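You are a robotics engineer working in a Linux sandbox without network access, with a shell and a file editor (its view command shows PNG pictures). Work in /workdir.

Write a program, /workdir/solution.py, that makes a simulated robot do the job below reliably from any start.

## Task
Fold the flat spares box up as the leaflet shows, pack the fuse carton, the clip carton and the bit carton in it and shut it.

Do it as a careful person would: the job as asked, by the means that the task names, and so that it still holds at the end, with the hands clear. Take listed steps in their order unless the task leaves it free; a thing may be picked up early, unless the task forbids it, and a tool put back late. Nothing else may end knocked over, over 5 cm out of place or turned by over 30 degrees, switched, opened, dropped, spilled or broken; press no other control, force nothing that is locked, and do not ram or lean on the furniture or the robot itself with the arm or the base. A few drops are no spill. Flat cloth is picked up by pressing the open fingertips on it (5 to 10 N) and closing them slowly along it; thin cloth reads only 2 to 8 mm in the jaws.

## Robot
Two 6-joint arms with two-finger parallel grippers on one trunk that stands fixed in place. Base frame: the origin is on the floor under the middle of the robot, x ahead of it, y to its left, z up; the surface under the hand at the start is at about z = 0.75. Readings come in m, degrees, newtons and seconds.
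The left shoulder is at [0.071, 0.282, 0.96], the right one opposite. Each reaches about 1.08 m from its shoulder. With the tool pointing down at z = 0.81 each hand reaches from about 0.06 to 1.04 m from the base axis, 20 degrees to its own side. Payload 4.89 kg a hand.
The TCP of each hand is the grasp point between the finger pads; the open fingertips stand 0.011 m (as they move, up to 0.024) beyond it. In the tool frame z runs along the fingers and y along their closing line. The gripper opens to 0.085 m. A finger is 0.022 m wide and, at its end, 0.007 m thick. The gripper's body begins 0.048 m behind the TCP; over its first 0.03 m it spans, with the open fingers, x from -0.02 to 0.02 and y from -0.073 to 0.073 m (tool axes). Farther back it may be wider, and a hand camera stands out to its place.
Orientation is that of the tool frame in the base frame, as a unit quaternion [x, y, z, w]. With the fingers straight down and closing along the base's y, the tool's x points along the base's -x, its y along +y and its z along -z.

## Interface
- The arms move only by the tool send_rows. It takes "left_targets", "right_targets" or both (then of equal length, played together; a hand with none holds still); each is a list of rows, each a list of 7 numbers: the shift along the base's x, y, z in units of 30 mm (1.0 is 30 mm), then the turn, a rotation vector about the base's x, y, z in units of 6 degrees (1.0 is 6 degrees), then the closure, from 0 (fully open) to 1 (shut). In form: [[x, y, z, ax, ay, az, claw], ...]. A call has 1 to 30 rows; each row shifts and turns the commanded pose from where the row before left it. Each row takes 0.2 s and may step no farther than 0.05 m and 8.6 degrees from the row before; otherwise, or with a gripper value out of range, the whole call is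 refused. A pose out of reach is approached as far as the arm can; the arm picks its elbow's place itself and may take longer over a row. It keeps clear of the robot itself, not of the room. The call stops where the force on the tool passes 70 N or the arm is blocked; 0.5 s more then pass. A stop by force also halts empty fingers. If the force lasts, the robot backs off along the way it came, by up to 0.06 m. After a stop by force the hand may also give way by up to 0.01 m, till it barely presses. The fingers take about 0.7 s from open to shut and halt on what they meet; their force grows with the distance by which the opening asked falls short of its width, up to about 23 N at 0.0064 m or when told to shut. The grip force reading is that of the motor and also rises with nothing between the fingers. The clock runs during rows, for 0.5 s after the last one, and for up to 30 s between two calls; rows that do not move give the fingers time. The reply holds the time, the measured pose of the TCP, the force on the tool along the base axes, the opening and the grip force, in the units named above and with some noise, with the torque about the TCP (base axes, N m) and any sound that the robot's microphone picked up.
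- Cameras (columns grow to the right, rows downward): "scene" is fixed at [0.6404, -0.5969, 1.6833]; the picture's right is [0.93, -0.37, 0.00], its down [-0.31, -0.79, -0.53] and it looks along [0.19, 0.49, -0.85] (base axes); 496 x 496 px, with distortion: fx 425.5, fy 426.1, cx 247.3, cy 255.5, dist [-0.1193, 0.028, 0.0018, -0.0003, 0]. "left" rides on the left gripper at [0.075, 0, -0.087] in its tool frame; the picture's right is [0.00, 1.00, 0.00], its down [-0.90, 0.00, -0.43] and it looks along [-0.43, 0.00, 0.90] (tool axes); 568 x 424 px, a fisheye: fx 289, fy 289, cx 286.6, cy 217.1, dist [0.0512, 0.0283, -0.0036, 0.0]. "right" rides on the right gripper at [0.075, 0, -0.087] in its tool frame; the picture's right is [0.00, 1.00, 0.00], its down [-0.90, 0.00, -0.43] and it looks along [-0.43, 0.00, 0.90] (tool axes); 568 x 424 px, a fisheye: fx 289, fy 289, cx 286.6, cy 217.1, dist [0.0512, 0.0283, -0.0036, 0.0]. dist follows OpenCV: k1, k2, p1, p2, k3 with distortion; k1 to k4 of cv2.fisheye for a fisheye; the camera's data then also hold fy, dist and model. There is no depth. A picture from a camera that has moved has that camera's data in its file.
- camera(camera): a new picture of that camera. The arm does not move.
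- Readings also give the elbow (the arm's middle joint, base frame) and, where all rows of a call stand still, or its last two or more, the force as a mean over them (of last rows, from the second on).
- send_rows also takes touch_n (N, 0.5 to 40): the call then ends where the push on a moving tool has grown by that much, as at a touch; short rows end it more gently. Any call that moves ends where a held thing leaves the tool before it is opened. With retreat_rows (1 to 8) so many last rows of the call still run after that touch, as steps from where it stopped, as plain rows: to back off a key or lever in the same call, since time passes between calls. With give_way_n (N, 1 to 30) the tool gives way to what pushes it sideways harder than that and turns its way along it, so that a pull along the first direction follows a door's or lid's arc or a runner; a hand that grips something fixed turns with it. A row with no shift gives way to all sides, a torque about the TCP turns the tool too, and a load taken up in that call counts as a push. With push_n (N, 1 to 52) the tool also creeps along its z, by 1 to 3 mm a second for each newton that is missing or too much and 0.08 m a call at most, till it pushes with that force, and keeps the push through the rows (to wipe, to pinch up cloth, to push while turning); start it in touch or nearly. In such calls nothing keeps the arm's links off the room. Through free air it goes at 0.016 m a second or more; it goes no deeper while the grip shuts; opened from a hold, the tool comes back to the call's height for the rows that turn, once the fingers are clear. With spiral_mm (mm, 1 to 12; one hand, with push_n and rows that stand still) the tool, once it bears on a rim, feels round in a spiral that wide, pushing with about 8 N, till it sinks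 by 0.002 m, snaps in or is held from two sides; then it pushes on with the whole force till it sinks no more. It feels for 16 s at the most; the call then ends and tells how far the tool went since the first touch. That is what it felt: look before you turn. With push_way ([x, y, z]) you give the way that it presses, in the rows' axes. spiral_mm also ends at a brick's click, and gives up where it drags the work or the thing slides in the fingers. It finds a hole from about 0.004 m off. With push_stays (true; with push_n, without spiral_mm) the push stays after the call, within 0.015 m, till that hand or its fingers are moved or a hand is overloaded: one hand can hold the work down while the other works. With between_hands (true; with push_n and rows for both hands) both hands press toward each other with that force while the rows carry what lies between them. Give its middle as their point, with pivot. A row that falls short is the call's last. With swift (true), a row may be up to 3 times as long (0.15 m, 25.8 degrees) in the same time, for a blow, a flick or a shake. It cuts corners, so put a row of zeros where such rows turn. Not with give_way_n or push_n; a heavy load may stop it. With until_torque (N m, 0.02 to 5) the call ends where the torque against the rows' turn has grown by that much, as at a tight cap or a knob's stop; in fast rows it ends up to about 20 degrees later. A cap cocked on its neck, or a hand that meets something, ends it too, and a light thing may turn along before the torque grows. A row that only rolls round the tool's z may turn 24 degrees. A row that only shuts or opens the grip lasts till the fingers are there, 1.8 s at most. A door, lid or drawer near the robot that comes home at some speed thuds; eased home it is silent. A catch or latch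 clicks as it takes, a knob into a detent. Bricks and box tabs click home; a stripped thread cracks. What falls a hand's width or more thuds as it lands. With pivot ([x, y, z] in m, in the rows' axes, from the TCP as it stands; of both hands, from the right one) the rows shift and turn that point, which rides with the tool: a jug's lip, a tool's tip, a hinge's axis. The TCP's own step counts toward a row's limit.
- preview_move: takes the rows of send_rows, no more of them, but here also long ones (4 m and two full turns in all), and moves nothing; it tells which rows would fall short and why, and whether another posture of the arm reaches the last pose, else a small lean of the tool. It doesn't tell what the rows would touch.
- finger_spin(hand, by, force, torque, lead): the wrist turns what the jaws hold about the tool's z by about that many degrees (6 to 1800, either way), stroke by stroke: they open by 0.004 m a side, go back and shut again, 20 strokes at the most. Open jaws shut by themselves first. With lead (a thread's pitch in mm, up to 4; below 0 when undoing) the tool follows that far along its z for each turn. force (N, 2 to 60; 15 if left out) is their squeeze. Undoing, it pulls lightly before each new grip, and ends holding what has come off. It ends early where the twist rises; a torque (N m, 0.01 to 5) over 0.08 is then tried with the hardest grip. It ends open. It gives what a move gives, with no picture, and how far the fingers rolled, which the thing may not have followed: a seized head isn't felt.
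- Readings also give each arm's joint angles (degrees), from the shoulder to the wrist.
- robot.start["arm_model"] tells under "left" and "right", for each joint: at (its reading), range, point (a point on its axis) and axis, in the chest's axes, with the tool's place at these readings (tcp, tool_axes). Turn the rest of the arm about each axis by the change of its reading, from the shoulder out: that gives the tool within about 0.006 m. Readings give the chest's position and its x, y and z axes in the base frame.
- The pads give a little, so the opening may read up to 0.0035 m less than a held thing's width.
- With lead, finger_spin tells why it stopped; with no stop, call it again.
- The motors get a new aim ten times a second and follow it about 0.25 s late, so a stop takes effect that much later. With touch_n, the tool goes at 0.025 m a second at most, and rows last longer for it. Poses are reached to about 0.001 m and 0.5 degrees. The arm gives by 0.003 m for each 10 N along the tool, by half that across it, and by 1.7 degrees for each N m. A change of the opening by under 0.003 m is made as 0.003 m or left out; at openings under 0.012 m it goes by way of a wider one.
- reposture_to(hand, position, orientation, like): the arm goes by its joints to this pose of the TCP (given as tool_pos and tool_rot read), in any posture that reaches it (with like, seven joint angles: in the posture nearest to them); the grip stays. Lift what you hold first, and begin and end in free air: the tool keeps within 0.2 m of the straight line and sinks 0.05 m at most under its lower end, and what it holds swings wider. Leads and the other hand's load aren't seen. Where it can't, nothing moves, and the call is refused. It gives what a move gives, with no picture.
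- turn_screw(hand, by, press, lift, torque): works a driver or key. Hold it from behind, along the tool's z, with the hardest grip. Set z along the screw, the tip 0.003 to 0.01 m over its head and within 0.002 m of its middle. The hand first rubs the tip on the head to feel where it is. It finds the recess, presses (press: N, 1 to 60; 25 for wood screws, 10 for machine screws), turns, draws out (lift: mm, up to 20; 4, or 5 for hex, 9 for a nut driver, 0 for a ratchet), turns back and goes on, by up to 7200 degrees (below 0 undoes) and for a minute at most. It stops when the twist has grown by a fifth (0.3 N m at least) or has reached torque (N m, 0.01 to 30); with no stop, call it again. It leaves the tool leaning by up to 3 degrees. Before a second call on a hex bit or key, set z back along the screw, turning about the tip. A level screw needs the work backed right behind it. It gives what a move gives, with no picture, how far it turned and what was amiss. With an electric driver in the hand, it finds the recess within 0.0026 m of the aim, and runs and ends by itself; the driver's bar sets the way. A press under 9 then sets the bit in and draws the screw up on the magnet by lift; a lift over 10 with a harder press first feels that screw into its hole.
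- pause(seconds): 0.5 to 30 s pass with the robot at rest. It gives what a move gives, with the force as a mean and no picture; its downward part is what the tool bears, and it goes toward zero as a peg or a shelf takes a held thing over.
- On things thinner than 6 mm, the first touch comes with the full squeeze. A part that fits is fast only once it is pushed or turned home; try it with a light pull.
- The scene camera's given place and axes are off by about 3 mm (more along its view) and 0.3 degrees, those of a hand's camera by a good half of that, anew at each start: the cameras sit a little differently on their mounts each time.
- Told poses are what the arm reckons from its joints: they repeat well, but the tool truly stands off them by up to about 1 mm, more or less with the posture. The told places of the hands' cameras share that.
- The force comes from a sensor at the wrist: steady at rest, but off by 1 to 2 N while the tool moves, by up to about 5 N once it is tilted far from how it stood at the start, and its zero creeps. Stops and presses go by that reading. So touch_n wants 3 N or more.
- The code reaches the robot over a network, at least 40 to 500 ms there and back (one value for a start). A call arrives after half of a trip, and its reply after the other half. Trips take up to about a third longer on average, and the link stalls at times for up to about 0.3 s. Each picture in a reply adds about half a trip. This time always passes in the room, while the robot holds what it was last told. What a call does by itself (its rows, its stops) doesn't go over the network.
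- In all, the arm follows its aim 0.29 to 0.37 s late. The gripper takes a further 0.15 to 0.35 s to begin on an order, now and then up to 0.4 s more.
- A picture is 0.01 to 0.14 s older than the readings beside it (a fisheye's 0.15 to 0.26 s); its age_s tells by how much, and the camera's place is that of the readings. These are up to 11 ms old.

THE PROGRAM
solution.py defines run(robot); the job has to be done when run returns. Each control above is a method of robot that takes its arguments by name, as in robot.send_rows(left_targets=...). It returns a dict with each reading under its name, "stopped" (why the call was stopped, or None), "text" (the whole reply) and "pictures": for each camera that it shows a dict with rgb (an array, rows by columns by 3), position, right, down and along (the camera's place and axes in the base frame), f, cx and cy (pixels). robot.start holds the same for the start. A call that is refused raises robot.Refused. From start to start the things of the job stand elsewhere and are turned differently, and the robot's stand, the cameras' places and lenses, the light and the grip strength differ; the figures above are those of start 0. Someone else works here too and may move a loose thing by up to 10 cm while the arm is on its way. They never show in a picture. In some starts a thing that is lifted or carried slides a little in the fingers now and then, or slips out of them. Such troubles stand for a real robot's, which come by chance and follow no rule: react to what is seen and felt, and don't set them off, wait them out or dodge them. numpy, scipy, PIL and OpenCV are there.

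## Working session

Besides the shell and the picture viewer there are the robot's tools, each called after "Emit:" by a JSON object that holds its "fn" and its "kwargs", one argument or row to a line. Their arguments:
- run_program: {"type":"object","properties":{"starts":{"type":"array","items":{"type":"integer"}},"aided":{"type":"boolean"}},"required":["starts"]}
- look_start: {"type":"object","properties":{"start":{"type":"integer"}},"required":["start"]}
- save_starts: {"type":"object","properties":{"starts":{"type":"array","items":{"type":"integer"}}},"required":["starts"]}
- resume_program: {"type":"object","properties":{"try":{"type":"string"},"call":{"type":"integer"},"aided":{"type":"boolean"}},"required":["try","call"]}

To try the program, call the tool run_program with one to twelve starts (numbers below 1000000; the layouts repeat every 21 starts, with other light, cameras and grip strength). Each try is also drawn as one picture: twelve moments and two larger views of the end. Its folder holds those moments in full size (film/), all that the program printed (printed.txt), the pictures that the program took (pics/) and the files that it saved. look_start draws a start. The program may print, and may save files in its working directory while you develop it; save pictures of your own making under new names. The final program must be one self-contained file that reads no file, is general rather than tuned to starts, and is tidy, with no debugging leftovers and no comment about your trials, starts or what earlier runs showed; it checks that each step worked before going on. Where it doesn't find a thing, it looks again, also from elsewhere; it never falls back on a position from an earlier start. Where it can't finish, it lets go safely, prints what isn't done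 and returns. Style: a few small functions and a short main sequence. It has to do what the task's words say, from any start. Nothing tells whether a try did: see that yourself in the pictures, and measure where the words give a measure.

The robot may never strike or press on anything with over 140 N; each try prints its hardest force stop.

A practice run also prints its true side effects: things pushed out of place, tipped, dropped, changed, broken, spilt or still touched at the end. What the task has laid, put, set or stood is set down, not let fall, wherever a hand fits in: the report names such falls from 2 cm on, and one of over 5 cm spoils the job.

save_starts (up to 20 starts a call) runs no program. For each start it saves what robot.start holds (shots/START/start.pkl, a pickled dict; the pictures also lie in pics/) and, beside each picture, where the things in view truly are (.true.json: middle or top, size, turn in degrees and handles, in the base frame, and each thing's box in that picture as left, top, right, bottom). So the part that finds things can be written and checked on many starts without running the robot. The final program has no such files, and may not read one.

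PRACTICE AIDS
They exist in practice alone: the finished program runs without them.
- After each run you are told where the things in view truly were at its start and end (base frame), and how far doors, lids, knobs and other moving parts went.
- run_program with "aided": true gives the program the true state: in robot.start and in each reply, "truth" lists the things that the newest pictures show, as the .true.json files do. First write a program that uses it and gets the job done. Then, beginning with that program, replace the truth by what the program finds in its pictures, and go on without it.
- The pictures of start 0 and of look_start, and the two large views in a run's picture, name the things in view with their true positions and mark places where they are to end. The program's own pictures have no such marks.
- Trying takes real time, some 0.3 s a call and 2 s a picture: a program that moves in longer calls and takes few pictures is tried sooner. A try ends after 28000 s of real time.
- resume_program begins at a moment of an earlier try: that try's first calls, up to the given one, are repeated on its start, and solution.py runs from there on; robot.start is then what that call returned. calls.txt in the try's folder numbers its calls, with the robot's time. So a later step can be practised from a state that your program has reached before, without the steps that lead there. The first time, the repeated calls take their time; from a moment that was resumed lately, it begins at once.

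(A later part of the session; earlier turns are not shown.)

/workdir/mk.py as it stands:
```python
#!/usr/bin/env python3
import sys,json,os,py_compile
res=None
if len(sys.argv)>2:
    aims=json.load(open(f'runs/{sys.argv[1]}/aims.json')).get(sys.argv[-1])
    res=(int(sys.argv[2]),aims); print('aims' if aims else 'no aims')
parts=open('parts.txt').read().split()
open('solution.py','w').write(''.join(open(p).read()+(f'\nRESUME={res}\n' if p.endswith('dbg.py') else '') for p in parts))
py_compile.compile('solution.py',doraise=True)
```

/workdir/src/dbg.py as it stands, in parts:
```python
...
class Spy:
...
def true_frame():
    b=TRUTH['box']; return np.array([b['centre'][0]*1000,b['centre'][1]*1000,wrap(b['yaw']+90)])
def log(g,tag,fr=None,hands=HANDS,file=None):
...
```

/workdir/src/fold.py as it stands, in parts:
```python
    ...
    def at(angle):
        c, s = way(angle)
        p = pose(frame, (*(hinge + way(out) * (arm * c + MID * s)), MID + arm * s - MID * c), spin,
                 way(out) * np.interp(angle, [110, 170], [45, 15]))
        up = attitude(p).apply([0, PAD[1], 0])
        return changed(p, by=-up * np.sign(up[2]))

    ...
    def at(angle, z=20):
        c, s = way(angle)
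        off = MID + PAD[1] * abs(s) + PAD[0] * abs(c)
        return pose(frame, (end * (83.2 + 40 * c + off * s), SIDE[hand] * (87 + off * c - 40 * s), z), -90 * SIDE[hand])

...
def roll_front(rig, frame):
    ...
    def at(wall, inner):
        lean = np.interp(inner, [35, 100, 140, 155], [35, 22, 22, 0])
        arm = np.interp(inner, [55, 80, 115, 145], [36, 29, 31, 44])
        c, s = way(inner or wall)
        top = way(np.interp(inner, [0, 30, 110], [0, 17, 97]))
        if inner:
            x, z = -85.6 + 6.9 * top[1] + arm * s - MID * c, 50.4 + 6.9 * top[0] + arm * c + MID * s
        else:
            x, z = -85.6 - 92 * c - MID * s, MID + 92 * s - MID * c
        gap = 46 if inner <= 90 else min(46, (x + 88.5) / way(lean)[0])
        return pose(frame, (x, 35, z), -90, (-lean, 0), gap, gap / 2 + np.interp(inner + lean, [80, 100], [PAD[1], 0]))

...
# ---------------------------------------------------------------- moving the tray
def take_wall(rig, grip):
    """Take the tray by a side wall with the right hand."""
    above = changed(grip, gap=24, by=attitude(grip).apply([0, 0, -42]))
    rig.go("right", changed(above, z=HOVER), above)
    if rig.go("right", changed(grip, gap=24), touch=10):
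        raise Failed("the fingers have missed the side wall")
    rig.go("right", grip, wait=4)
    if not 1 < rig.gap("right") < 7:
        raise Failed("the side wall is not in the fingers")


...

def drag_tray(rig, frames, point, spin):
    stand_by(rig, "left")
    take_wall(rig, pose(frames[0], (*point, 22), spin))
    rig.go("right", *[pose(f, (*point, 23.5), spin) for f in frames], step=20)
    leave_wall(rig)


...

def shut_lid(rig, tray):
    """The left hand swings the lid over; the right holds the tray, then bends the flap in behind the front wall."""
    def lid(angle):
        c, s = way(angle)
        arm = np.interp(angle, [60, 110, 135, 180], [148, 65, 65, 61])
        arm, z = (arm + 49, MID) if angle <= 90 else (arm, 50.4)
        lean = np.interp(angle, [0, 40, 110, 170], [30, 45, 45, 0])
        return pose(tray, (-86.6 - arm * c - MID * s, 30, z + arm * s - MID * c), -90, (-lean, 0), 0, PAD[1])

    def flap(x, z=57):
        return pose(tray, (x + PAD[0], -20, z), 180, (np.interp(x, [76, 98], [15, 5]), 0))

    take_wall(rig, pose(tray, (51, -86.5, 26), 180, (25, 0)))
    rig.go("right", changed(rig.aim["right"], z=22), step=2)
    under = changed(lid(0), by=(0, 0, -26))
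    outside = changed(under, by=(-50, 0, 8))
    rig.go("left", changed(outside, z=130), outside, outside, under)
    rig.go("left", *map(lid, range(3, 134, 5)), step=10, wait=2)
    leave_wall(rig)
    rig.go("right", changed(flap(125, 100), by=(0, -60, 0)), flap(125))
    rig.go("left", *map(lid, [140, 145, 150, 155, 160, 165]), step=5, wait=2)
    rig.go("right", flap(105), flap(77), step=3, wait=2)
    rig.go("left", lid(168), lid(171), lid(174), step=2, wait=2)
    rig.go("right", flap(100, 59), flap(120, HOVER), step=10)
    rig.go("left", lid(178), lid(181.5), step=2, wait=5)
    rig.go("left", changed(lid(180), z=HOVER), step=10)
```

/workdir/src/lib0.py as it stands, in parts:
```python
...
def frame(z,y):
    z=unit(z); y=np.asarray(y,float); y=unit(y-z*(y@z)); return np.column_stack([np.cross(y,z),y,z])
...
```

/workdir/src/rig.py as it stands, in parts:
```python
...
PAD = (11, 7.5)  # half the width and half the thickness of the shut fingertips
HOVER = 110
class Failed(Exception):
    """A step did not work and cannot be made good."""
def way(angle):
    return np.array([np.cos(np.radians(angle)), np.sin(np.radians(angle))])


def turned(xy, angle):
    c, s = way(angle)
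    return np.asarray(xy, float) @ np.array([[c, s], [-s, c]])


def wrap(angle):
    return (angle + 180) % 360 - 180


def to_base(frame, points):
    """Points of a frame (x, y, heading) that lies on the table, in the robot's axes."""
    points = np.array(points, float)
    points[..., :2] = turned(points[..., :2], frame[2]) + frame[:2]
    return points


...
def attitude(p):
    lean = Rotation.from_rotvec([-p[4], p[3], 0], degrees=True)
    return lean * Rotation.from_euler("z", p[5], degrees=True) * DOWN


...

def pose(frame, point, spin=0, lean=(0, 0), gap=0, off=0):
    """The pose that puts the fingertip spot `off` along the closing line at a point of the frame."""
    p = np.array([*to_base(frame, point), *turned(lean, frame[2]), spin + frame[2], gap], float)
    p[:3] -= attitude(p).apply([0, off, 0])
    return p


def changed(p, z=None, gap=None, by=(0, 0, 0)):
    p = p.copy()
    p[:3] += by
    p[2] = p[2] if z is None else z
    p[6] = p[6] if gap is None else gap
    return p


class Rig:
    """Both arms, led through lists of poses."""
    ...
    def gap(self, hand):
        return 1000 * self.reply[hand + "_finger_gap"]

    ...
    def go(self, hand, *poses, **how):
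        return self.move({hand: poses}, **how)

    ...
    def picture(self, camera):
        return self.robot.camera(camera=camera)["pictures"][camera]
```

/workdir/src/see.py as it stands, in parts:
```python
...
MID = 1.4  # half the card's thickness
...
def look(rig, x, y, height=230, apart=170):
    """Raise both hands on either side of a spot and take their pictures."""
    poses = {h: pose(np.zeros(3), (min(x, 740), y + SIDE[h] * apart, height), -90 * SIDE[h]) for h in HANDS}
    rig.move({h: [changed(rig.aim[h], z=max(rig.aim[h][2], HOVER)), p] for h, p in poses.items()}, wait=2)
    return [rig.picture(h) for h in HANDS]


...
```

Emit:
{"fn": "run_program", "kwargs": {
  "starts": [19,8,11,4],
  "aided": true
}}

```text
start 19: the program ran to its end; ended at 453 s after 184 calls; force stops 0; side effects: none; picture: runs/039_start19/film.png
truly, at the start (base frame, m): flat spares box middle [0.765, -0.051, 0.751], turned 143.0 degrees; fuse carton middle [0.682, 0.278, 0.769], turned -123.0 degrees; flat spares box inside top [0.764, -0.053, 0.753], turned 143.0 degrees; clip carton middle [0.754, 0.239, 0.769], turned -119.0 degrees; bit carton middle [0.826, 0.2, 0.768], turned -115.0 degrees; flat spares box right back ear middle [0.61, -0.074, 0.751], turned to 0.0 degrees (shut 90.0, open 0.0); flat spares box right lid wing middle [0.552, -0.168, 0.751], turned to 0.0 degrees (shut 90.0, open 0.0); spares board middle [0.754, 0.239, 0.754], turned -119.0 degrees; flat spares box back wall middle [0.699, -0.141, 0.751], turned to -0.0 degrees (shut 90.0, open 0.0); flat spares box lid middle [0.635, -0.226, 0.751], turned to -0.0 degrees (shut 90.0, open 0.0); flat spares box right side middle [0.676, 0.015, 0.751], turned to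 0.0 degrees (shut 90.0, open 0.0); flat spares box lid flap middle [0.575, -0.307, 0.751], turned to 0.0 degrees (shut 90.0, open 0.0); flat spares box left back ear middle [0.788, -0.206, 0.751], turned to 0.0 degrees (shut 90.0, open 0.0); flat spares box left lid wing middle [0.715, -0.288, 0.751], turned to 0.0 degrees (shut 90.0, open 0.0); flat spares box right front ear middle [0.743, 0.105, 0.751], turned to -0.0 degrees (shut 90.0, open 0.0); flat spares box left side middle [0.854, -0.117, 0.751], turned to -0.0 degrees (shut 90.0, open 0.0)
truly, at the end (base frame, m): flat spares box middle [0.746, -0.093, 0.751], turned 70.0 degrees; fuse carton middle [0.751, -0.134, 0.763], turned -110.0 degrees; flat spares box inside top [0.744, -0.093, 0.753], turned 70.0 degrees; clip carton middle [0.703, -0.078, 0.763], turned -111.0 degrees; bit carton middle [0.775, -0.067, 0.762], turned -110.0 degrees; flat spares box right lid wing middle [0.631, 0.033, 0.867], turned to 95.3 degrees (shut 90.0, open 0.0); flat spares box lid flap middle [0.554, -0.025, 0.944], turned to 37.7 degrees (shut 90.0, open 0.0); flat spares box left lid wing middle [0.578, -0.118, 0.867], turned to 96.1 degrees (shut 90.0, open 0.0); flat spares box lid middle [0.591, -0.038, 0.854], turned to 17.8 degrees (shut 90.0, open 0.0); flat spares box left side middle [0.717, -0.175, 0.776], turned to 90.0 degrees (shut 90.0, open 0.0); flat spares box right back ear middle [0.687, -0.01, 0.776], turned to 89.7 degrees (shut 90.0, open 0.0); flat spares box left back ear middle [0.648, -0.121, 0.776], turned to 90.1 degrees (shut 90.0, open 0.0); flat spares box right side middle [0.775, -0.012, 0.776], turned to 89.9 degrees (shut 90.0, open 0.0); flat spares box wall top middle [0.825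, -0.121, 0.801], turned to 81.9 degrees (shut 90.0, open 0.0); flat spares box back wall middle [0.647, -0.058, 0.768], turned to 41.6 degrees (shut 90.0, open 0.0); flat spares box inner wall middle [0.821, -0.12, 0.777], turned to 97.2 degrees (shut 90.0, open 0.0)
truly, parts that move: flat spares box right back ear turns from 90 (shut) to 0 (open) degrees: 0 at the start, -68.4 to 157 on the way, 89.7 at the end; flat spares box right lid wing turns from 90 (shut) to 0 (open) degrees: 0 at the start, 0 to 162.4 on the way, 95.3 at the end; flat spares box back wall turns from 90 (shut) to 0 (open) degrees: -0 at the start, -1.8 to 90.6 on the way, 41.6 at the end; flat spares box lid turns from 90 (shut) to 0 (open) degrees: -0 at the start, -5 to 44.3 on the way, 17.8 at the end; flat spares box right side turns from 90 (shut) to 0 (open) degrees: 0 at the start, 0 to 157.8 on the way, 89.9 at the end; flat spares box lid flap turns from 90 (shut) to 0 (open) degrees: 0 at the start, 0 to 106.2 on the way, 37.7 at the end; flat spares box left back ear turns from 90 (shut) to 0 (open) degrees: 0 at the start, -63.4 to 157.9 on the way, 90.1 at the end; flat spares box left lid wing turns from 90 (shut) to 0 (open) degrees: 0 at the start, 0 to 163.7 on the way, 96.1 at the end
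off [125.  12. -76.]
off [ 4. -1. -1.]
clip [-42.6  -0.4] -100.0
fuse [ 20.6 -36. ] -100.0
bit [20.2 35. ] -100.0
184 shut    box(746,-93,0,h160,t0) L=90 R=90 lf=90 lb=90 rb=90 T=82 B=42 lid=18 lw=96 rw=95 fl=38

start 8: the program ran to its end; ended at 467 s after 174 calls; force stops 0; side effects: none; picture: runs/039_start8/film.png
truly, at the start (base frame, m): flat spares box middle [0.732, -0.191, 0.751], turned -8.0 degrees; fuse carton middle [0.582, 0.278, 0.769], turned -110.0 degrees; flat spares box inside top [0.733, -0.189, 0.753], turned -8.0 degrees; clip carton middle [0.661, 0.255, 0.769], turned -106.0 degrees; bit carton middle [0.74, 0.232, 0.768], turned -102.0 degrees; spares board middle [0.661, 0.255, 0.754], turned -106.0 degrees; flat spares box left side middle [0.622, -0.175, 0.751], turned to 0.0 degrees (shut 90.0, open 0.0); flat spares box left front ear middle [0.606, -0.286, 0.751], turned to -0.0 degrees (shut 90.0, open 0.0); flat spares box left back ear middle [0.639, -0.065, 0.751], turned to 0.0 degrees (shut 90.0, open 0.0); flat spares box front wall middle [0.716, -0.301, 0.751], turned to -0.0 degrees (shut 90.0, open 0.0); flat spares box back wall middle [0.748, -0.081, 0.751], turned to -0.0 degrees (shut 90.0, open 0.0); flat spares box lid flap middle [0.778, 0.125, 0.751], turned to 0.0 degrees (shut 90.0, open 0.0); flat spares box wall top middle [0.712, -0.328, 0.751], turned to -0.0 degrees (shut 90.0, open 0.0); flat spares box inner wall middle [0.708, -0.356, 0.751], turned to -0.0 degrees (shut 90.0, open 0.0); flat spares box left lid wing middle [0.664, 0.042, 0.751], turned to 0.0 degrees (shut 90.0, open 0.0); steel parts dish middle [0.68, 0.59, 0.762], turned -90.0 degrees
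truly, at the end (base frame, m): flat spares box left lid wing middle [0.669, -0.157, 0.78], turned to 96.5 degrees (shut 90.0, open 0.0); flat spares box left side middle [0.672, -0.164, 0.776], turned to 90.1 degrees (shut 90.0, open 0.0); flat spares box right lid wing middle [0.701, 0.001, 0.78], turned to 93.8 degrees (shut 90.0, open 0.0); flat spares box right side middle [0.707, 0.006, 0.776], turned to 89.9 degrees (shut 90.0, open 0.0); flat spares box lid middle [0.682, -0.078, 0.799], turned to 93.6 degrees (shut 90.0, open 0.0); flat spares box wall top middle [0.771, -0.096, 0.801], turned to 81.7 degrees (shut 90.0, open 0.0); flat spares box lid flap middle [0.763, -0.094, 0.777], turned to 86.2 degrees (shut 90.0, open 0.0); flat spares box back wall middle [0.603, -0.061, 0.776], turned to 87.6 degrees (shut 90.0, open 0.0); flat spares box inner wall middle [0.767, -0.095, 0.777], turned to 97.4 degrees (shut 90.0, open 0.0); flat spares box front wall middle [0.774, -0.097, 0.776], turned to 89.5 degrees (shut 90.0, open 0.0); spares board middle [0.661, 0.255, 0.754], turned -106.0 degrees; big cross-head screwdriver middle [0.795, -0.525, 0.76], turned -72.0 degrees; mains tester screwdriver middle [0.864, -0.519, 0.756], turned -61.0 degrees; tester flag label middle [0.855, -0.545, 0.754], turned to 4.0 degrees (shut 0.0, open 170.0); toolbox latch middle [0.941, -0.539, 0.81], turned to 160.0 degrees (shut 0.0, open 160.0); left tray link middle [1.058, -0.407, 0.851], turned to 120.0 degrees (shut 0.0, open 120.0)
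truly, parts that move: flat spares box left side turns from 90 (shut) to 0 (open) degrees: 0 at the start, 0 to 157.8 on the way, 90.1 at the end; flat spares box left front ear turns from 90 (shut) to 0 (open) degrees: -0 at the start, -68.7 to 147.7 on the way, 89.6 at the end; flat spares box left back ear turns from 90 (shut) to 0 (open) degrees: 0 at the start, -68.7 to 160 on the way, 90.8 at the end; flat spares box front wall turns from 90 (shut) to 0 (open) degrees: -0 at the start, -1.4 to 90.5 on the way, 89.5 at the end; flat spares box back wall turns from 90 (shut) to 0 (open) degrees: -0 at the start, -0.8 to 90.6 on the way, 87.6 at the end; flat spares box lid flap turns from 90 (shut) to 0 (open) degrees: 0 at the start, 0 to 111.4 on the way, 86.2 at the end; flat spares box wall top turns from 90 (shut) to 0 (open) degrees: -0 at the start, -0.1 to 97.6 on the way, 81.7 at the end; flat spares box inner wall turns from 90 (shut) to 0 (open) degrees: -0 at the start, -0 to 109.2 on the way, 97.4 at the end
off [5. 1. 1.]
clip [-42.6  -0.4] -100.0
fuse [ 20.6 -36. ] -100.0
bit [19.1 35.9] -100.0
174 shut    box(689,-79,0,h168,t0) L=90 R=90 lf=90 rf=90 lb=91 rb=90 T=82 B=88 lid=94 lw=96 rw=94 fl=86

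start 11: the program ran to its end; ended at 460 s after 175 calls; force stops 0; side effects: none; picture: runs/039_start11/film.png
truly, at the start (base frame, m): flat spares box middle [0.781, -0.181, 0.751], turned -11.0 degrees; fuse carton middle [0.783, 0.231, 0.769], turned -66.0 degrees; flat spares box inside top [0.782, -0.179, 0.753], turned -11.0 degrees; clip carton middle [0.856, 0.27, 0.769], turned -62.0 degrees; bit carton middle [0.928, 0.308, 0.768], turned -58.0 degrees; flat spares box left front ear middle [0.651, -0.27, 0.751], turned to -0.0 degrees (shut 90.0, open 0.0); spares board middle [0.856, 0.27, 0.754], turned -62.0 degrees; flat spares box wall top middle [0.755, -0.317, 0.751], turned to -0.0 degrees (shut 90.0, open 0.0); flat spares box inner wall middle [0.75, -0.344, 0.751], turned to -0.0 degrees (shut 90.0, open 0.0); flat spares box front wall middle [0.76, -0.29, 0.751], turned to -0.0 degrees (shut 90.0, open 0.0); flat spares box left side middle [0.672, -0.16, 0.751], turned to 0.0 degrees (shut 90.0, open 0.0); steel parts dish middle [0.83, 0.59, 0.762], turned -90.0 degrees; flat spares box right front ear middle [0.869, -0.312, 0.751], turned to -0.0 degrees (shut 90.0, open 0.0); flat spares box lid flap middle [0.841, 0.132, 0.751], turned to 0.0 degrees (shut 90.0, open 0.0); flat spares box left lid wing middle [0.723, 0.055, 0.751], turned to 0.0 degrees (shut 90.0, open 0.0); flat spares box right side middle [0.89, -0.202, 0.751], turned to 0.0 degrees (shut 90.0, open 0.0)
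truly, at the end (base frame, m): flat spares box left lid wing middle [0.729, -0.153, 0.781], turned to 97.6 degrees (shut 90.0, open 0.0); flat spares box left side middle [0.732, -0.161, 0.776], turned to 90.1 degrees (shut 90.0, open 0.0); flat spares box right lid wing middle [0.76, 0.004, 0.781], turned to 93.9 degrees (shut 90.0, open 0.0); flat spares box right side middle [0.765, 0.009, 0.776], turned to 89.9 degrees (shut 90.0, open 0.0); flat spares box lid middle [0.742, -0.075, 0.8], turned to 93.0 degrees (shut 90.0, open 0.0); flat spares box wall top middle [0.83, -0.092, 0.801], turned to 81.4 degrees (shut 90.0, open 0.0); flat spares box lid flap middle [0.822, -0.091, 0.779], turned to 86.7 degrees (shut 90.0, open 0.0); flat spares box back wall middle [0.663, -0.059, 0.776], turned to 87.5 degrees (shut 90.0, open 0.0); flat spares box inner wall middle [0.827, -0.092, 0.777], turned to 97.7 degrees (shut 90.0, open 0.0); flat spares box front wall middle [0.834, -0.093, 0.776], turned to 89.5 degrees (shut 90.0, open 0.0); spares board middle [0.856, 0.27, 0.754], turned -62.0 degrees; big cross-head screwdriver middle [0.945, -0.525, 0.76], turned -72.0 degrees
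truly, parts that move: flat spares box left front ear turns from 90 (shut) to 0 (open) degrees: -0 at the start, -58.8 to 148 on the way, 89.6 at the end; flat spares box wall top turns from 90 (shut) to 0 (open) degrees: -0 at the start, -0.1 to 97.7 on the way, 81.4 at the end; flat spares box inner wall turns from 90 (shut) to 0 (open) degrees: -0 at the start, -0 to 109.6 on the way, 97.7 at the end; flat spares box front wall turns from 90 (shut) to 0 (open) degrees: -0 at the start, -1.2 to 90.6 on the way, 89.5 at the end; flat spares box left side turns from 90 (shut) to 0 (open) degrees: 0 at the start, 0 to 154.9 on the way, 90.1 at the end; flat spares box right front ear turns from 90 (shut) to 0 (open) degrees: -0 at the start, -69.2 to 148.9 on the way, 89.6 at the end; flat spares box lid flap turns from 90 (shut) to 0 (open) degrees: 0 at the start, 0 to 107.9 on the way, 86.7 at the end; flat spares box left lid wing turns from 90 (shut) to 0 (open) degrees: 0 at the start, 0 to 166.1 on the way, 97.6 at the end
off [4. 2. 1.]
clip [-40.6  -0.1] -100.0
fuse [ 20.4 -35. ] -100.0
bit [20. 36.] -100.0
175 shut    box(749,-76,0,h169,t0) L=90 R=90 lf=90 rf=90 lb=89 rb=89 T=81 lid=93 lw=98 rw=94 fl=87

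start 4: the program ran to its end; ended at 458 s after 175 calls; force stops 0; side effects: none; picture: runs/039_start4/film.png
truly, at the start (base frame, m): flat spares box middle [0.735, -0.228, 0.751], turned -8.0 degrees; fuse carton middle [0.833, 0.216, 0.769], turned 77.0 degrees; flat spares box inside top [0.735, -0.226, 0.753], turned -8.0 degrees; clip carton middle [0.752, 0.228, 0.769], turned 81.0 degrees; bit carton middle [0.671, 0.241, 0.768], turned 85.0 degrees; flat spares box left side middle [0.625, -0.213, 0.751], turned to 0.0 degrees (shut 90.0, open 0.0); flat spares box left back ear middle [0.64, -0.103, 0.751], turned to 0.0 degrees (shut 90.0, open 0.0); flat spares box left front ear middle [0.61, -0.325, 0.751], turned to -0.0 degrees (shut 90.0, open 0.0); flat spares box back wall middle [0.75, -0.118, 0.751], turned to -0.0 degrees (shut 90.0, open 0.0); flat spares box front wall middle [0.72, -0.338, 0.751], turned to -0.0 degrees (shut 90.0, open 0.0); flat spares box wall top middle [0.716, -0.366, 0.751], turned to -0.0 degrees (shut 90.0, open 0.0); flat spares box right side middle [0.845, -0.243, 0.751], turned to 0.0 degrees (shut 90.0, open 0.0); flat spares box inner wall middle [0.712, -0.393, 0.751], turned to -0.0 degrees (shut 90.0, open 0.0); flat spares box right back ear middle [0.86, -0.133, 0.751], turned to 0.0 degrees (shut 90.0, open 0.0); flat spares box right front ear middle [0.83, -0.355, 0.751], turned to -0.0 degrees (shut 90.0, open 0.0); spares board middle [0.752, 0.228, 0.754], turned 81.0 degrees
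truly, at the end (base frame, m): flat spares box middle [0.728, -0.098, 0.751], turned 68.0 degrees; fuse carton middle [0.732, -0.14, 0.763], turned 67.0 degrees; flat spares box inside top [0.727, -0.098, 0.753], turned 68.0 degrees; clip carton middle [0.687, -0.081, 0.763], turned 66.0 degrees; bit carton middle [0.687, 0.145, 0.759], turned 75.0 degrees; flat spares box right lid wing middle [0.62, 0.033, 0.867], turned to 96.5 degrees (shut 90.0, open 0.0); flat spares box lid flap middle [0.539, -0.02, 0.944], turned to 37.8 degrees (shut 90.0, open 0.0); flat spares box lid middle [0.576, -0.035, 0.854], turned to 17.4 degrees (shut 90.0, open 0.0); flat spares box left lid wing middle [0.559, -0.115, 0.867], turned to 95.8 degrees (shut 90.0, open 0.0); flat spares box left side middle [0.695, -0.178, 0.776], turned to 89.9 degrees (shut 90.0, open 0.0); flat spares box right back ear middle [0.674, -0.012, 0.776], turned to 90.0 degrees (shut 90.0, open 0.0); flat spares box left back ear middle [0.629, -0.121, 0.776], turned to 89.7 degrees (shut 90.0, open 0.0); flat spares box wall top middle [0.806, -0.13, 0.801], turned to 81.3 degrees (shut 90.0, open 0.0); flat spares box right side middle [0.762, -0.018, 0.776], turned to 89.9 degrees (shut 90.0, open 0.0); flat spares box inner wall middle [0.802, -0.129, 0.777], turned to 97.7 degrees (shut 90.0, open 0.0); flat spares box back wall middle [0.631, -0.058, 0.768], turned to 41.7 degrees (shut 90.0, open 0.0)
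truly, parts that move: flat spares box left side turns from 90 (shut) to 0 (open) degrees: 0 at the start, 0 to 157.7 on the way, 89.9 at the end; flat spares box left back ear turns from 90 (shut) to 0 (open) degrees: 0 at the start, -67.9 to 156.4 on the way, 89.7 at the end; flat spares box left front ear turns from 90 (shut) to 0 (open) degrees: -0 at the start, -68 to 148.7 on the way, 89.6 at the end; flat spares box back wall turns from 90 (shut) to 0 (open) degrees: -0 at the start, -1.5 to 90.5 on the way, 41.7 at the end; flat spares box front wall turns from 90 (shut) to 0 (open) degrees: -0 at the start, -1.3 to 90.5 on the way, 89.5 at the end; flat spares box wall top turns from 90 (shut) to 0 (open) degrees: -0 at the start, -0.1 to 97.4 on the way, 81.3 at the end; flat spares box right side turns from 90 (shut) to 0 (open) degrees: 0 at the start, 0 to 157.7 on the way, 89.9 at the end; flat spares box inner wall turns from 90 (shut) to 0 (open) degrees: -0 at the start, -0 to 109.9 on the way, 97.7 at the end
off [5. 2. 1.]
clip [-41.8   0.8] -100.0
fuse [ 20.7 -37. ] -100.0
bit [-30.3 218. ] -105.0
175 shut    box(728,-98,0,h158,t0) L=90 R=90 lf=90 lb=90 rb=90 T=81 I=98 lid=17 lw=96 rw=96 fl=38
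```

```bash
cd /workdir; tail -32 runs/039_start4/long.txt | cut -c1-220; echo; tail -18 runs/039_start8/long.txt | cut -c1-220; echo; grep -B8 -A3 rolled runs/039_start19/long.txt | cut -c1-220
```

```text
   !149 stopped in row 8 (left hand): the held thing left the tool; the commanded pose is now the measured one
149         l[-15.8 154.4  68.2]g32 f[-0.4 -0.3  0.3] r[  -1.9 -331.3  230.4]g0 f[-0.1 -0.  -0.3] box(0,0,0,h-180,t0) R=90 lf=90 rf=90 lb=90 rb=90 F=90 T=81 I=98 rw=97
150         l[20.1 35.9 30.7]g32 f[ 0.3 -0.4  0.2] r[  -2.  -329.9  229.7]g0 f[-0.1 -0.3 -0.2] box(0,0,0,h-180,t0) L=90 R=90 lf=90 rf=90 lb=90 rb=90 F=90 T=81 I=98
   !151 stopped in row 1 (left hand): the force on the tool changed by as much as was asked; the commanded pose now lies on the row's line, as far along as the tool got
151         l[20.2 36.4  2.5]g32 f[0.1 0.  1.2] r[  -1.8 -329.8  229.7]g0 f[ 0.2 -0.7 -0.5] box(0,0,0,h-180,t0) L=90 R=90 lf=90 rf=90 lb=90 rb=90 F=90 T=81 I=98
152         l[20.  36.3  0.6]g50 f[0.2 0.1 0.2] r[  -1.8 -329.8  229.6]g0 f[ 0.  -0.7 -0.6] box(0,0,0,h-180,t0) L=90 R=90 lf=90 rf=90 lb=90 rb=90 F=90 T=81 I=98
153         l[ 20.2  36.3 110. ]g50 f[ 0.1 -0.1 -0.6] r[  -1.8 -329.7  229.6]g0 f[-0.6 -0.2 -0.5] box(0,0,0,h-180,t0) L=90 R=90 lf=90 rf=90 lb=90 rb=90 F=90 T=81 I=98 rw=97
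154         l[-29.3 167.  232.6]g0 f[ 0.2 -0.6 -0.2] r[  29.7 -166.9  230.5]g0 f[-0.2  0.2  0.2] box(0,0,0,h-180,t0) L=90 R=90 lf=90 rf=90 lb=90 rb=90 F=90 T=81 I=98
156 packed  box(679,-75,0,h170,t0) L=90 R=90 lf=90 rf=90 lb=90 rb=90 F=90 T=81 I=98
157         l[-29.7 167.1 229.9]g0 f[ 0.  -0.2  0. ] r[ 68.6 -87.3  63.8]g25 f[-0.3 -0.9  0.5] box(0,0,0,h-180,t0) L=90 R=90 lf=90 rf=90 lb=90 rb=90 F=90 T=81 I=98
158         l[-29.7 167.2 229.9]g0 f[-0.2 -0.1  0. ] r[ 51.3 -87.9  25.8]g25 f[-0.5 -0.7  0.4] box(0,0,0,h-180,t0) L=90 R=90 lf=90 rf=90 lb=90 rb=90 F=90 T=81 I=98 lw=96
159         l[-29.7 167.2 229.9]g0 f[ 0.1  0.2 -0.3] r[ 50.5 -87.1  25.6]g3 f[-0.7 -1.   0.4] box(0,-1,1,h-180,t0) L=90 R=90 lf=90 rf=90 lb=90 rb=90 F=90 T=81 I=98 lw=96
160         l[-29.9 167.2 230.1]g0 f[-0.1 -0.1 -0.2] r[ 50.9 -87.3  25.5]g3 f[-1.1 -1.5  7.2] box(1,-1,1,h-180,t0) L=90 R=90 lf=90 rf=90 lb=90 rb=90 F=90 T=81 I=98 lw=96
161         l[-294.4   31.   -30.9]g0 f[-16.8   4.9  -1.6] r[ 56.7 -89.1  25.4]g3 f[12.9 -4.9  7.5] box(8,-2,1,h179,t0) L=90 lf=90 rf=90 lb=90 F=90 T=81 I=98 lid=-7 lw=96 rw=97 fl=94
162         l[-161.8   29.7  166.3]g0 f[-2.3  2.7 -1.5] r[ 52.7 -87.5  25.5]g3 f[ 1.3 -2.   9.5] box(3,-0,1,h179,t0) L=90 lf=90 rf=90 lb=89 F=90 T=81 I=98 lid=11 lw=96 rw=97 fl=61
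163         l[-50.3  30.1  95.8]g0 f[-2.5  2.4 -0.1] r[ 52.4 -87.3  25.5]g3 f[ 1.2 -2.   7.9] box(3,-0,0,h179,t0) L=90 lf=90 rb=90 F=90 T=81 I=98 B=90 lid=38 lw=96 rw=96 fl=61
   ~164 box [0.682, -0.076, 0.751]79 -> [0.694, -0.081, 0.751]76
   ~164 clip carton [0.639, -0.068, 0.763]78 -> [0.651, -0.071, 0.763]75
164         l[-49.9  29.7  95.6]g0 f[-1.7  1.4  0.1] r[ 50.9 -87.7  24.5]g24 f[-0.7 -1.2  0.1] box(16,-3,0,h176,t0) L=90 lf=90 rb=90 F=90 T=81 I=98 B=90 lid=27 lw=96 rw=96 fl=61
165         l[-50.   29.8  95.6]g0 f[-2.   1.6  0. ] r[ 73.5 -87.8 109.5]g0 f[-0.9 -1.3 -0.6] box(16,-3,0,h176,t0) L=90 lf=90 lb=90 rb=90 T=81 I=98 B=90 lid=27 lw=96 rw=96 fl=61
166         l[-49.9  29.7  95.5]g0 f[-1.6  1.1  0. ] r[136.8 -19.8  57.2]g0 f[-0.1 -0.4 -1. ] box(16,-3,0,h176,t0) lf=90 rf=90 rb=90 F=90 T=81 I=98 B=90 lid=26 lw=96 rw=96 fl=61
   ~167 box [0.694, -0.081, 0.751]76 -> [0.722, -0.094, 0.751]71
   ~167 fuse carton [0.704, -0.122, 0.763]76 -> [0.727, -0.136, 0.763]70
   ~167 clip carton [0.651, -0.071, 0.763]75 -> [0.679, -0.079, 0.763]69
167         l[-34.5  30.8  67.8]g0 f[-1.1 -0.2  0.5] r[136.7 -19.5  57.1]g0 f[-0.1 -0.7 -0.5] box(46,-11,0,h171,t0) R=90 lf=90 rf=90 lb=90 rb=90 F=90 T=81 I=98 B=90 lid=28 rw=96
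168         l[-34.7  30.4  69.7]g0 f[-7.2  1.   3.1] r[ 89.4 -19.9  58. ]g0 f[ 6.2 -1.2 -0.1] box(47,-14,0,h170,t0) R=90 lf=90 rf=90 lb=90 rb=90 F=90 T=81 I=98 B=90 lid=25 rw=96
169         l[-33.6  29.2  67.9]g0 f[-15.4   2.2  17.1] r[ 90.1 -20.7  60.4]g0 f[14.4 -1.8  3.2] box(47,-14,0,h169,t0) R=90 lf=90 rf=90 lb=90 rb=90 F=90 T=81 I=98 B=87 lid=33 rw=96
170         l[-33.   29.8  61.2]g0 f[-2.2  0.1  5. ] r[132.  -19.8 110.1]g0 f[-0.  -0.9 -0.6] box(48,-14,0,h169,t0) R=90 rf=90 lb=90 rb=90 F=90 T=81 I=98 B=90 lid=33 rw=96 fl=37
171         l[-32.5  29.6  56.3]g0 f[-2.7  1.6 11.5] r[131.9 -19.7 110.3]g0 f[-0.  -0.9 -0.7] box(48,-14,0,h169,t0) R=90 rf=90 lb=90 rb=90 F=90 T=81 I=98 B=90 lid=43 rw=96 fl=37
172         l[-32.9  30.6 111.1]g0 f[-0.1  0.1  0. ] r[132.1 -19.7 110. ]g0 f[-0.1 -0.8 -0.6] box(52,-15,0,h168,t0) lf=90 rf=90 rb=90 F=90 T=81 I=98 B=84 lid=29 lw=96 rw=96 fl=38
173         l[-29.3 166.6 229.1]g0 f[-0.1 -0.4 -0.4] r[  29.4 -167.5  230.4]g0 f[ 0.2  0.  -0.6] box(52,-14,0,h168,t0) L=90 R=90 lf=90 lb=90 rb=90 T=81 I=98 lid=17 lw=96 rw=96 fl=38
175 shut    box(728,-98,0,h158,t0) L=90 R=90 lf=90 lb=90 rb=90 T=81 I=98 lid=17 lw=96 rw=96 fl=38

156         l[-29.8 168.3 230.8]g0 f[ 0.3  0.2 -0.9] r[ 68.7 -86.9  63.8]g25 f[-0.2 -0.3 -0.6] box(0,0,0,h-180,t0) L=90 R=90 lf=90 rf=90 lb=92 rb=90 F=90 T=82 I=97
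157         l[-29.8 168.4 230.8]g0 f[ 0.3 -0.1 -0.8] r[ 51.1 -87.2  25.6]g25 f[-0.5 -0.7  0.3] box(0,0,0,h-180,t0) L=90 R=90 lf=90 rf=90 lb=92 rb=90 F=90 T=82 I=97 lw=97
158         l[-29.8 168.3 230.8]g0 f[ 0.3  0.4 -1. ] r[ 51.1 -87.2  25.7]g3 f[-1.2 -0.8  0.7] box(0,-1,0,h-180,t0) L=90 R=90 lf=90 rf=90 lb=92 rb=90 F=90 T=82 I=97 lw=97
159         l[-30.1 168.3 231. ]g0 f[ 0.4  0.2 -0.9] r[ 51.  -87.2  25.6]g3 f[-3.8 -2.  10.8] box(0,-1,1,h-180,t0) L=90 R=90 lf=90 rf=90 lb=92 rb=90 F=90 T=82 I=97 lw=97
160         l[-292.7   30.3  -30.6]g0 f[-13.1   3.5  -0.1] r[ 55.3 -88.1  25.4]g3 f[ 8.1 -2.7  5.9] box(5,-1,1,h179,t1) L=90 lf=90 rf=90 lb=92 F=90 T=82 I=97 lid=-6 lw=96 rw=94 fl=101
161         l[-162.    29.9  166. ]g0 f[-1.   4.3 -1.5] r[ 52.7 -87.2  25.7]g3 f[ 1.7 -1.2  7.1] box(2,-1,0,h-180,t0) L=90 lf=90 rf=90 lb=92 F=90 T=82 I=97 lid=11 lw=96 rw=94 fl=62
162         l[-50.4  30.1  95.5]g0 f[-1.9  3.1  0.3] r[ 52.4 -87.   25.6]g3 f[ 1.  -1.   6.1] box(2,-1,0,h-180,t0) L=90 lf=90 rb=90 F=90 T=82 I=97 B=91 lid=39 lw=96 rw=94 fl=62
163         l[-50.   30.1  95.5]g0 f[-0.7  3.2  0.6] r[ 51.4 -86.9  24.5]g24 f[ 0.2 -0.3 -0.1] box(2,-1,0,h-180,t0) L=90 lf=90 rb=90 F=90 T=82 I=97 B=90 lid=39 lw=96 rw=94 fl=62
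164         l[-50.   30.1  95.5]g0 f[-0.7  3.3  0.8] r[ 74.1 -87.1 109.6]g0 f[-0.7 -0.5 -0.8] box(2,-1,0,h-180,t0) L=90 R=90 lf=90 lb=92 rb=90 T=82 B=90 lid=39 lw=96 rw=94 fl=62
165         l[-50.2  30.   95.5]g0 f[-0.6  1.7  0.6] r[135.8 -19.9  57.1]g0 f[ 0.1 -0.2 -1. ] box(2,-1,0,h-180,t0) lf=90 rf=90 rb=90 F=90 T=82 I=97 B=90 lid=39 lw=96 rw=94 fl=62
166         l[-33.6  29.7  68.2]g0 f[0.3 0.5 2. ] r[135.8 -19.6  57.1]g0 f[ 0.5 -1.  -0.6] box(9,-1,0,h178,t0) R=90 lf=90 rf=90 rb=90 F=90 T=82 I=97 B=90 lid=70 rw=94 fl=62
167         l[-34.5  29.6  70.2]g0 f[-3.   1.5  7.2] r[ 88.5 -19.   57. ]g0 f[ 2.2 -0.  -0.3] box(9,-1,0,h178,t0) R=90 lf=90 rf=90 rb=90 F=90 T=82 I=97 B=90 lid=66 rw=94 fl=102
168         l[-33.1  29.6  61.9]g0 f[-2.3  1.8  8.4] r[ 88.7 -19.1  56.8]g0 f[ 2.3  0.7 -0.8] box(9,-1,0,h178,t0) R=90 lf=90 rf=90 rb=90 F=90 T=82 I=97 B=90 lid=77 rw=94 fl=111
169         l[-32.9  29.4  59.9]g0 f[-0.4  0.9  3.9] r[131.5 -19.8 110.1]g0 f[-0.6 -0.4 -0.9] box(9,-1,0,h178,t0) R=90 lf=90 lb=92 rb=90 F=90 T=82 I=97 B=89 lid=81 rw=94 fl=95
170         l[-32.8  30.   50.8]g0 f[-0.2  0.4  2.8] r[131.6 -19.7 110.1]g0 f[-0.2 -0.4 -0.7] box(9,-1,0,h178,t0) R=90 lf=90 lb=92 rb=90 F=90 T=82 I=97 B=88 lid=93 rw=94 fl=87
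171         l[-32.8  30.  110.3]g0 f[ 0.8  0.1 -1.1] r[131.7 -19.7 110. ]g0 f[-0.4 -0.4 -0.9] box(9,-1,0,h178,t0) R=90 lf=90 rf=90 rb=90 F=90 T=82 I=97 B=88 lid=94 rw=94 fl=86
172         l[-29.  166.9 229.8]g0 f[ 0.3  0.2 -1.2] r[  29.1 -167.8  230.3]g0 f[ 0.5  0.8 -0.7] box(9,-1,0,h178,t0) L=90 R=90 lf=90 rf=90 lb=91 rb=90 T=82 lid=94 lw=96 rw=94 fl=86
174 shut    box(689,-79,0,h168,t0) L=90 R=90 lf=90 rf=90 lb=91 rb=90 T=82 B=88 lid=94 lw=96 rw=94 fl=86

 63         l[546.3 -22.4  59.7]g0 f[ 0.4 -0.2  1.1] r[ 654.1 -107.     5.8]g0 f[-1.  -0.2 18.1] box(630,-83,0,h-1,t0) L=85 R=90 lf=85 rf=84 lb=90 rb=90
 64         l[546.3 -23.   47.6]g0 f[ 0.2 -2.1  5.7] r[ 654.1 -107.     5.8]g0 f[-0.9 -0.2 18.4] box(630,-83,0,h-1,t0) L=90 R=90 lf=84 rf=84 lb=90 rb=90
 65         l[546.  -22.4 110.2]g0 f[ 0.1 -0.4  0.3] r[ 654.1 -107.     5.8]g0 f[-1.2 -0.3 18.8] box(630,-83,0,h-1,t0) L=90 R=90 lf=84 rf=84 lb=90 rb=90
 65 ears2   box(2,-1,0,h0,t0) L=90 R=90 lf=84 rf=84 lb=90 rb=90
 66         l[-209.5   34.7  -58.1]g46 f[ 0.1 -0.1  0.9] r[ 26.5 -24.6   5.8]g0 f[-2.  -0.1 19.4] box(2,-1,0,h0,t0) L=90 R=90 lf=84 rf=84 lb=90 rb=90
 67         l[-85.8  34.6  68.9]g46 f[-3.1  0.6  3.8] r[ 27.4 -24.7   5.9]g0 f[ 0.8 -0.6 17.8] box(3,-1,0,h0,t0) L=87 R=88 lf=90 rf=90 lb=90 rb=90 F=90 T=22 I=13
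 68         l[-69.1  34.8  32.6]g41 f[0.7 0.5 5.2] r[ 27.5 -24.8   5.9]g0 f[ 0.8 -0.6 18. ] box(3,-1,0,h0,t0) L=90 R=90 lf=90 rf=90 lb=90 rb=90 F=90 T=97 I=12
 69         l[-73.5  35.   11.3]g30 f[ 2.5 -1.4  1.5] r[ 27.4 -24.6   5.9]g0 f[ 0.2 -0.7 18.4] box(3,-1,0,h0,t0) L=90 R=90 lf=90 rf=90 lb=90 rb=90 F=90 T=98 I=57
 69 rolled  l[-73.5  35.   10. ]g30 f[ 2.5 -1.4  1.5] box(3,-1,0,h0,t0) L=90 R=90 lf=90 rf=90 lb=90 rb=90 F=90 T=98 I=57
 70         l[-73.7  35.    9.7]g28 f[ 2.2 -1.   2.5] r[ 27.3 -24.6   5.9]g0 f[-0.3 -0.8 17.8] box(2,-1,0,h0,t0) L=90 R=90 lf=90 rf=90 lb=90 rb=90 F=90 T=98 I=58
 71         l[-74.1  34.9   9.7]g25 f[ 4.5 -0.6  2.3] r[ 27.1 -24.6   5.9]g0 f[-0.6 -0.7 18.5] box(2,-1,0,h0,t0) L=90 R=90 lf=90 rf=90 lb=90 rb=90 F=90 T=97 I=61
 72         l[-75.9  34.4   9.8]g24 f[ 6.8 -2.8  0. ] r[ 26.2 -24.8   5.9]g0 f[-2.6 -0.5 19.5] box(1,-1,0,h1,t0) L=90 R=90 lf=90 rf=90 lb=90 rb=90 F=89 T=94 I=66
```

View /workdir/runs/039_start8/film.png

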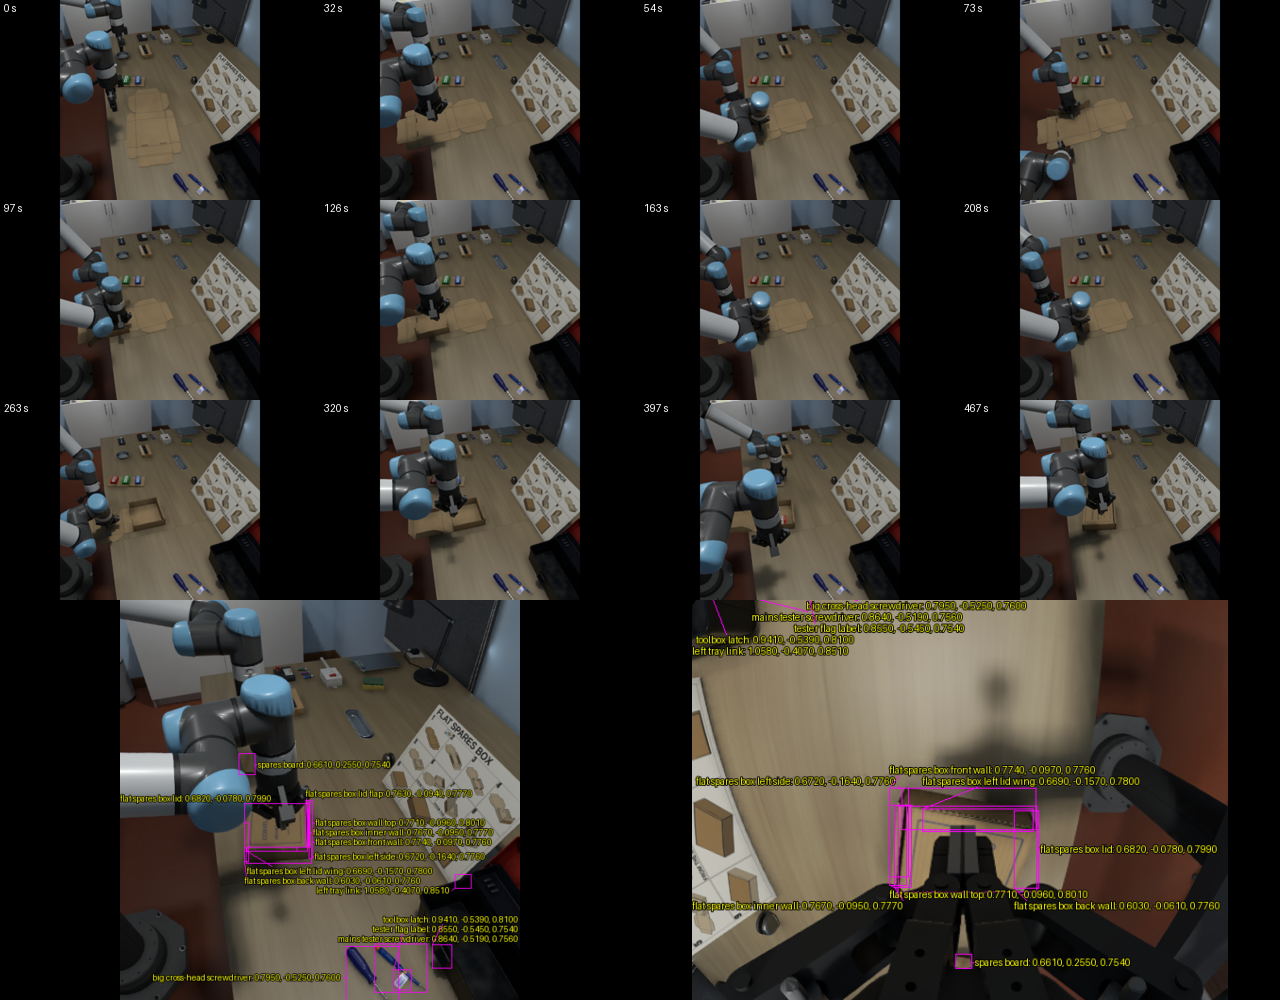

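```bash
cd /workdir
grep -n "packed" runs/039_start19/long.txt; python3 - <<'E'
s=open('src/rig.py').read()
s=s.replace('''def pose(frame, point, spin=0, lean=(0, 0), gap=0, off=0):
    """The pose that puts the fingertip spot `off` along the closing line at a point of the frame."""
    p = np.array([*to_base(frame, point), *turned(lean, frame[2]), spin + frame[2], gap], float)
    p[:3] -= attitude(p).apply([0, off, 0])''','''def pose(frame, point, spin=0, lean=(0, 0), gap=0, spot=(0, 0)):
    """The pose that puts a spot of the fingertips (tool x, y) at a point of the frame."""
    p = np.array([*to_base(frame, point), *turned(lean, frame[2]), spin + frame[2], gap], float)
    p[:3] -= attitude(p).apply([*spot, 0])''')
open('src/rig.py','w').write(s)
s=open('src/fold.py').read()
s=s.replace('''        return pose(frame, (x, 35, z), -90, (-lean, 0), gap, gap / 2 + np.interp(inner + lean, [80, 100], [PAD[1], 0]))''','''        edge = gap / 2 + np.interp(inner + lean, [80, 100], [PAD[1], 0])
        return pose(frame, (x, 35, z), -90, (-lean, 0), gap, (0, edge))''')
a=s.index('def take_wall'); b=s.index('def drag_tray')
s=s[:a]+'''def take_wall(rig, grip, thickness):
    """Take the tray by a wall with the right hand."""
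    opened = changed(grip, gap=thickness + 21)
    above = changed(opened, by=attitude(grip).apply([0, 0, -50]))
    rig.go("right", changed(above, z=HOVER), above)
    if rig.go("right", opened, touch=10):
        raise Failed("the fingers have missed the tray's wall")
    rig.go("right", grip, wait=4)
    if abs(rig.gap("right") - thickness) > 2.5:
        raise Failed("the tray's wall is not in the fingers")


def leave_wall(rig):
    opened = changed(rig.at("right"), gap=rig.gap("right") + 18)
    rig.go("right", opened, wait=4)
    rig.go("right", changed(opened, by=attitude(opened).apply([0, 0, -70])))


'''+s[b:]
s=s.replace("take_wall(rig, pose(frames[0], (*point, 22), spin))","take_wall(rig, pose(frames[0], (*point, 22), spin), 3)")
a=s.index('def shut_lid')
s=s[:a]+'''def shut_lid(rig, tray):
    """The left hand swings the lid over; the right holds the tray, then bends the flap in behind the front wall."""
    def lid(angle):
        c, s = way(angle)
        arm = np.interp(angle, [0, 30, 60, 110, 135, 180], [156, 148, 148, 65, 65, 61])
        arm, z = (arm + 49, MID) if angle <= 90 else (arm, 50.4)
        lean = np.interp(angle, [0, 40, 110, 170], [30, 45, 45, 0])
        return pose(tray, (-86.6 - arm * c - MID * s, 15, z + arm * s - MID * c), 0, (-lean, 0), 0, (-PAD[0], 0))

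    def flap(x, z=57):
        return pose(tray, (x + PAD[0], -20, z), 180, (np.interp(x, [76, 98], [15, 5]), 0))

    take_wall(rig, pose(tray, (82.5, -46, 28), 90, (0, -40)), 10)
    rig.go("right", changed(rig.aim["right"], z=25), step=2)
    under = changed(lid(0), by=(0, 0, -16))
    outside = changed(under, by=(-35, 0, 5))
    rig.go("left", changed(outside, z=130), outside, outside, under)
    rig.go("left", *map(lid, range(0, 146, 5)), step=10, wait=2)
    leave_wall(rig)
    rig.go("right", pose(tray, (150, -100, 90), 90, (0, -40)), flap(140, 75), flap(125))
    rig.go("left", *map(lid, [150, 155, 160, 165]), step=5, wait=2)
    rig.go("right", flap(105), flap(77), step=3, wait=2)
    rig.go("left", lid(168), lid(171), lid(174), step=2, wait=2)
    rig.go("right", flap(100, 59), flap(120, HOVER), step=10)
    rig.go("left", lid(178), lid(181.5), step=2, wait=5)
    rig.go("left", changed(lid(180), z=HOVER), step=10)
'''
open('src/fold.py','w').write(s)
E
cat > exp1.py <<'E'
import sys
def flipped(frame):
    return np.array([*frame[:2], wrap(frame[2] + 180)])
def run(robot):
    rig=Rig(Spy(robot)); RIG.append(rig); rig.picture('left'); fr=flipped(true_frame()); LAST[0]=fr
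    try: shut_lid(rig,fr)
    except Failed as e: print('FAILED',e)
    look(rig,*fr[:2]); log(rig,'shut',fr,[])
E
echo "src/rig.py src/see.py src/fold.py src/dbg.py exp1.py" > parts.txt
```

```text
137:139 packed  box(692,-75,1,h170,t0) L=90 R=90 lf=90 rf=90 lb=90 rb=89 F=90 T=82 I=97
151:152 packed  box(692,-75,1,h170,t0) L=90 R=90 lf=90 rf=90 lb=90 rb=89 F=90 T=82 I=97
165:165 packed  box(692,-75,1,h170,t0) L=90 R=90 lf=90 rf=90 lb=90 rb=89 F=90 T=82 I=97
```

```bash
cd /workdir && ./mk.py 039_start19 165 163
```

```text
aims
```

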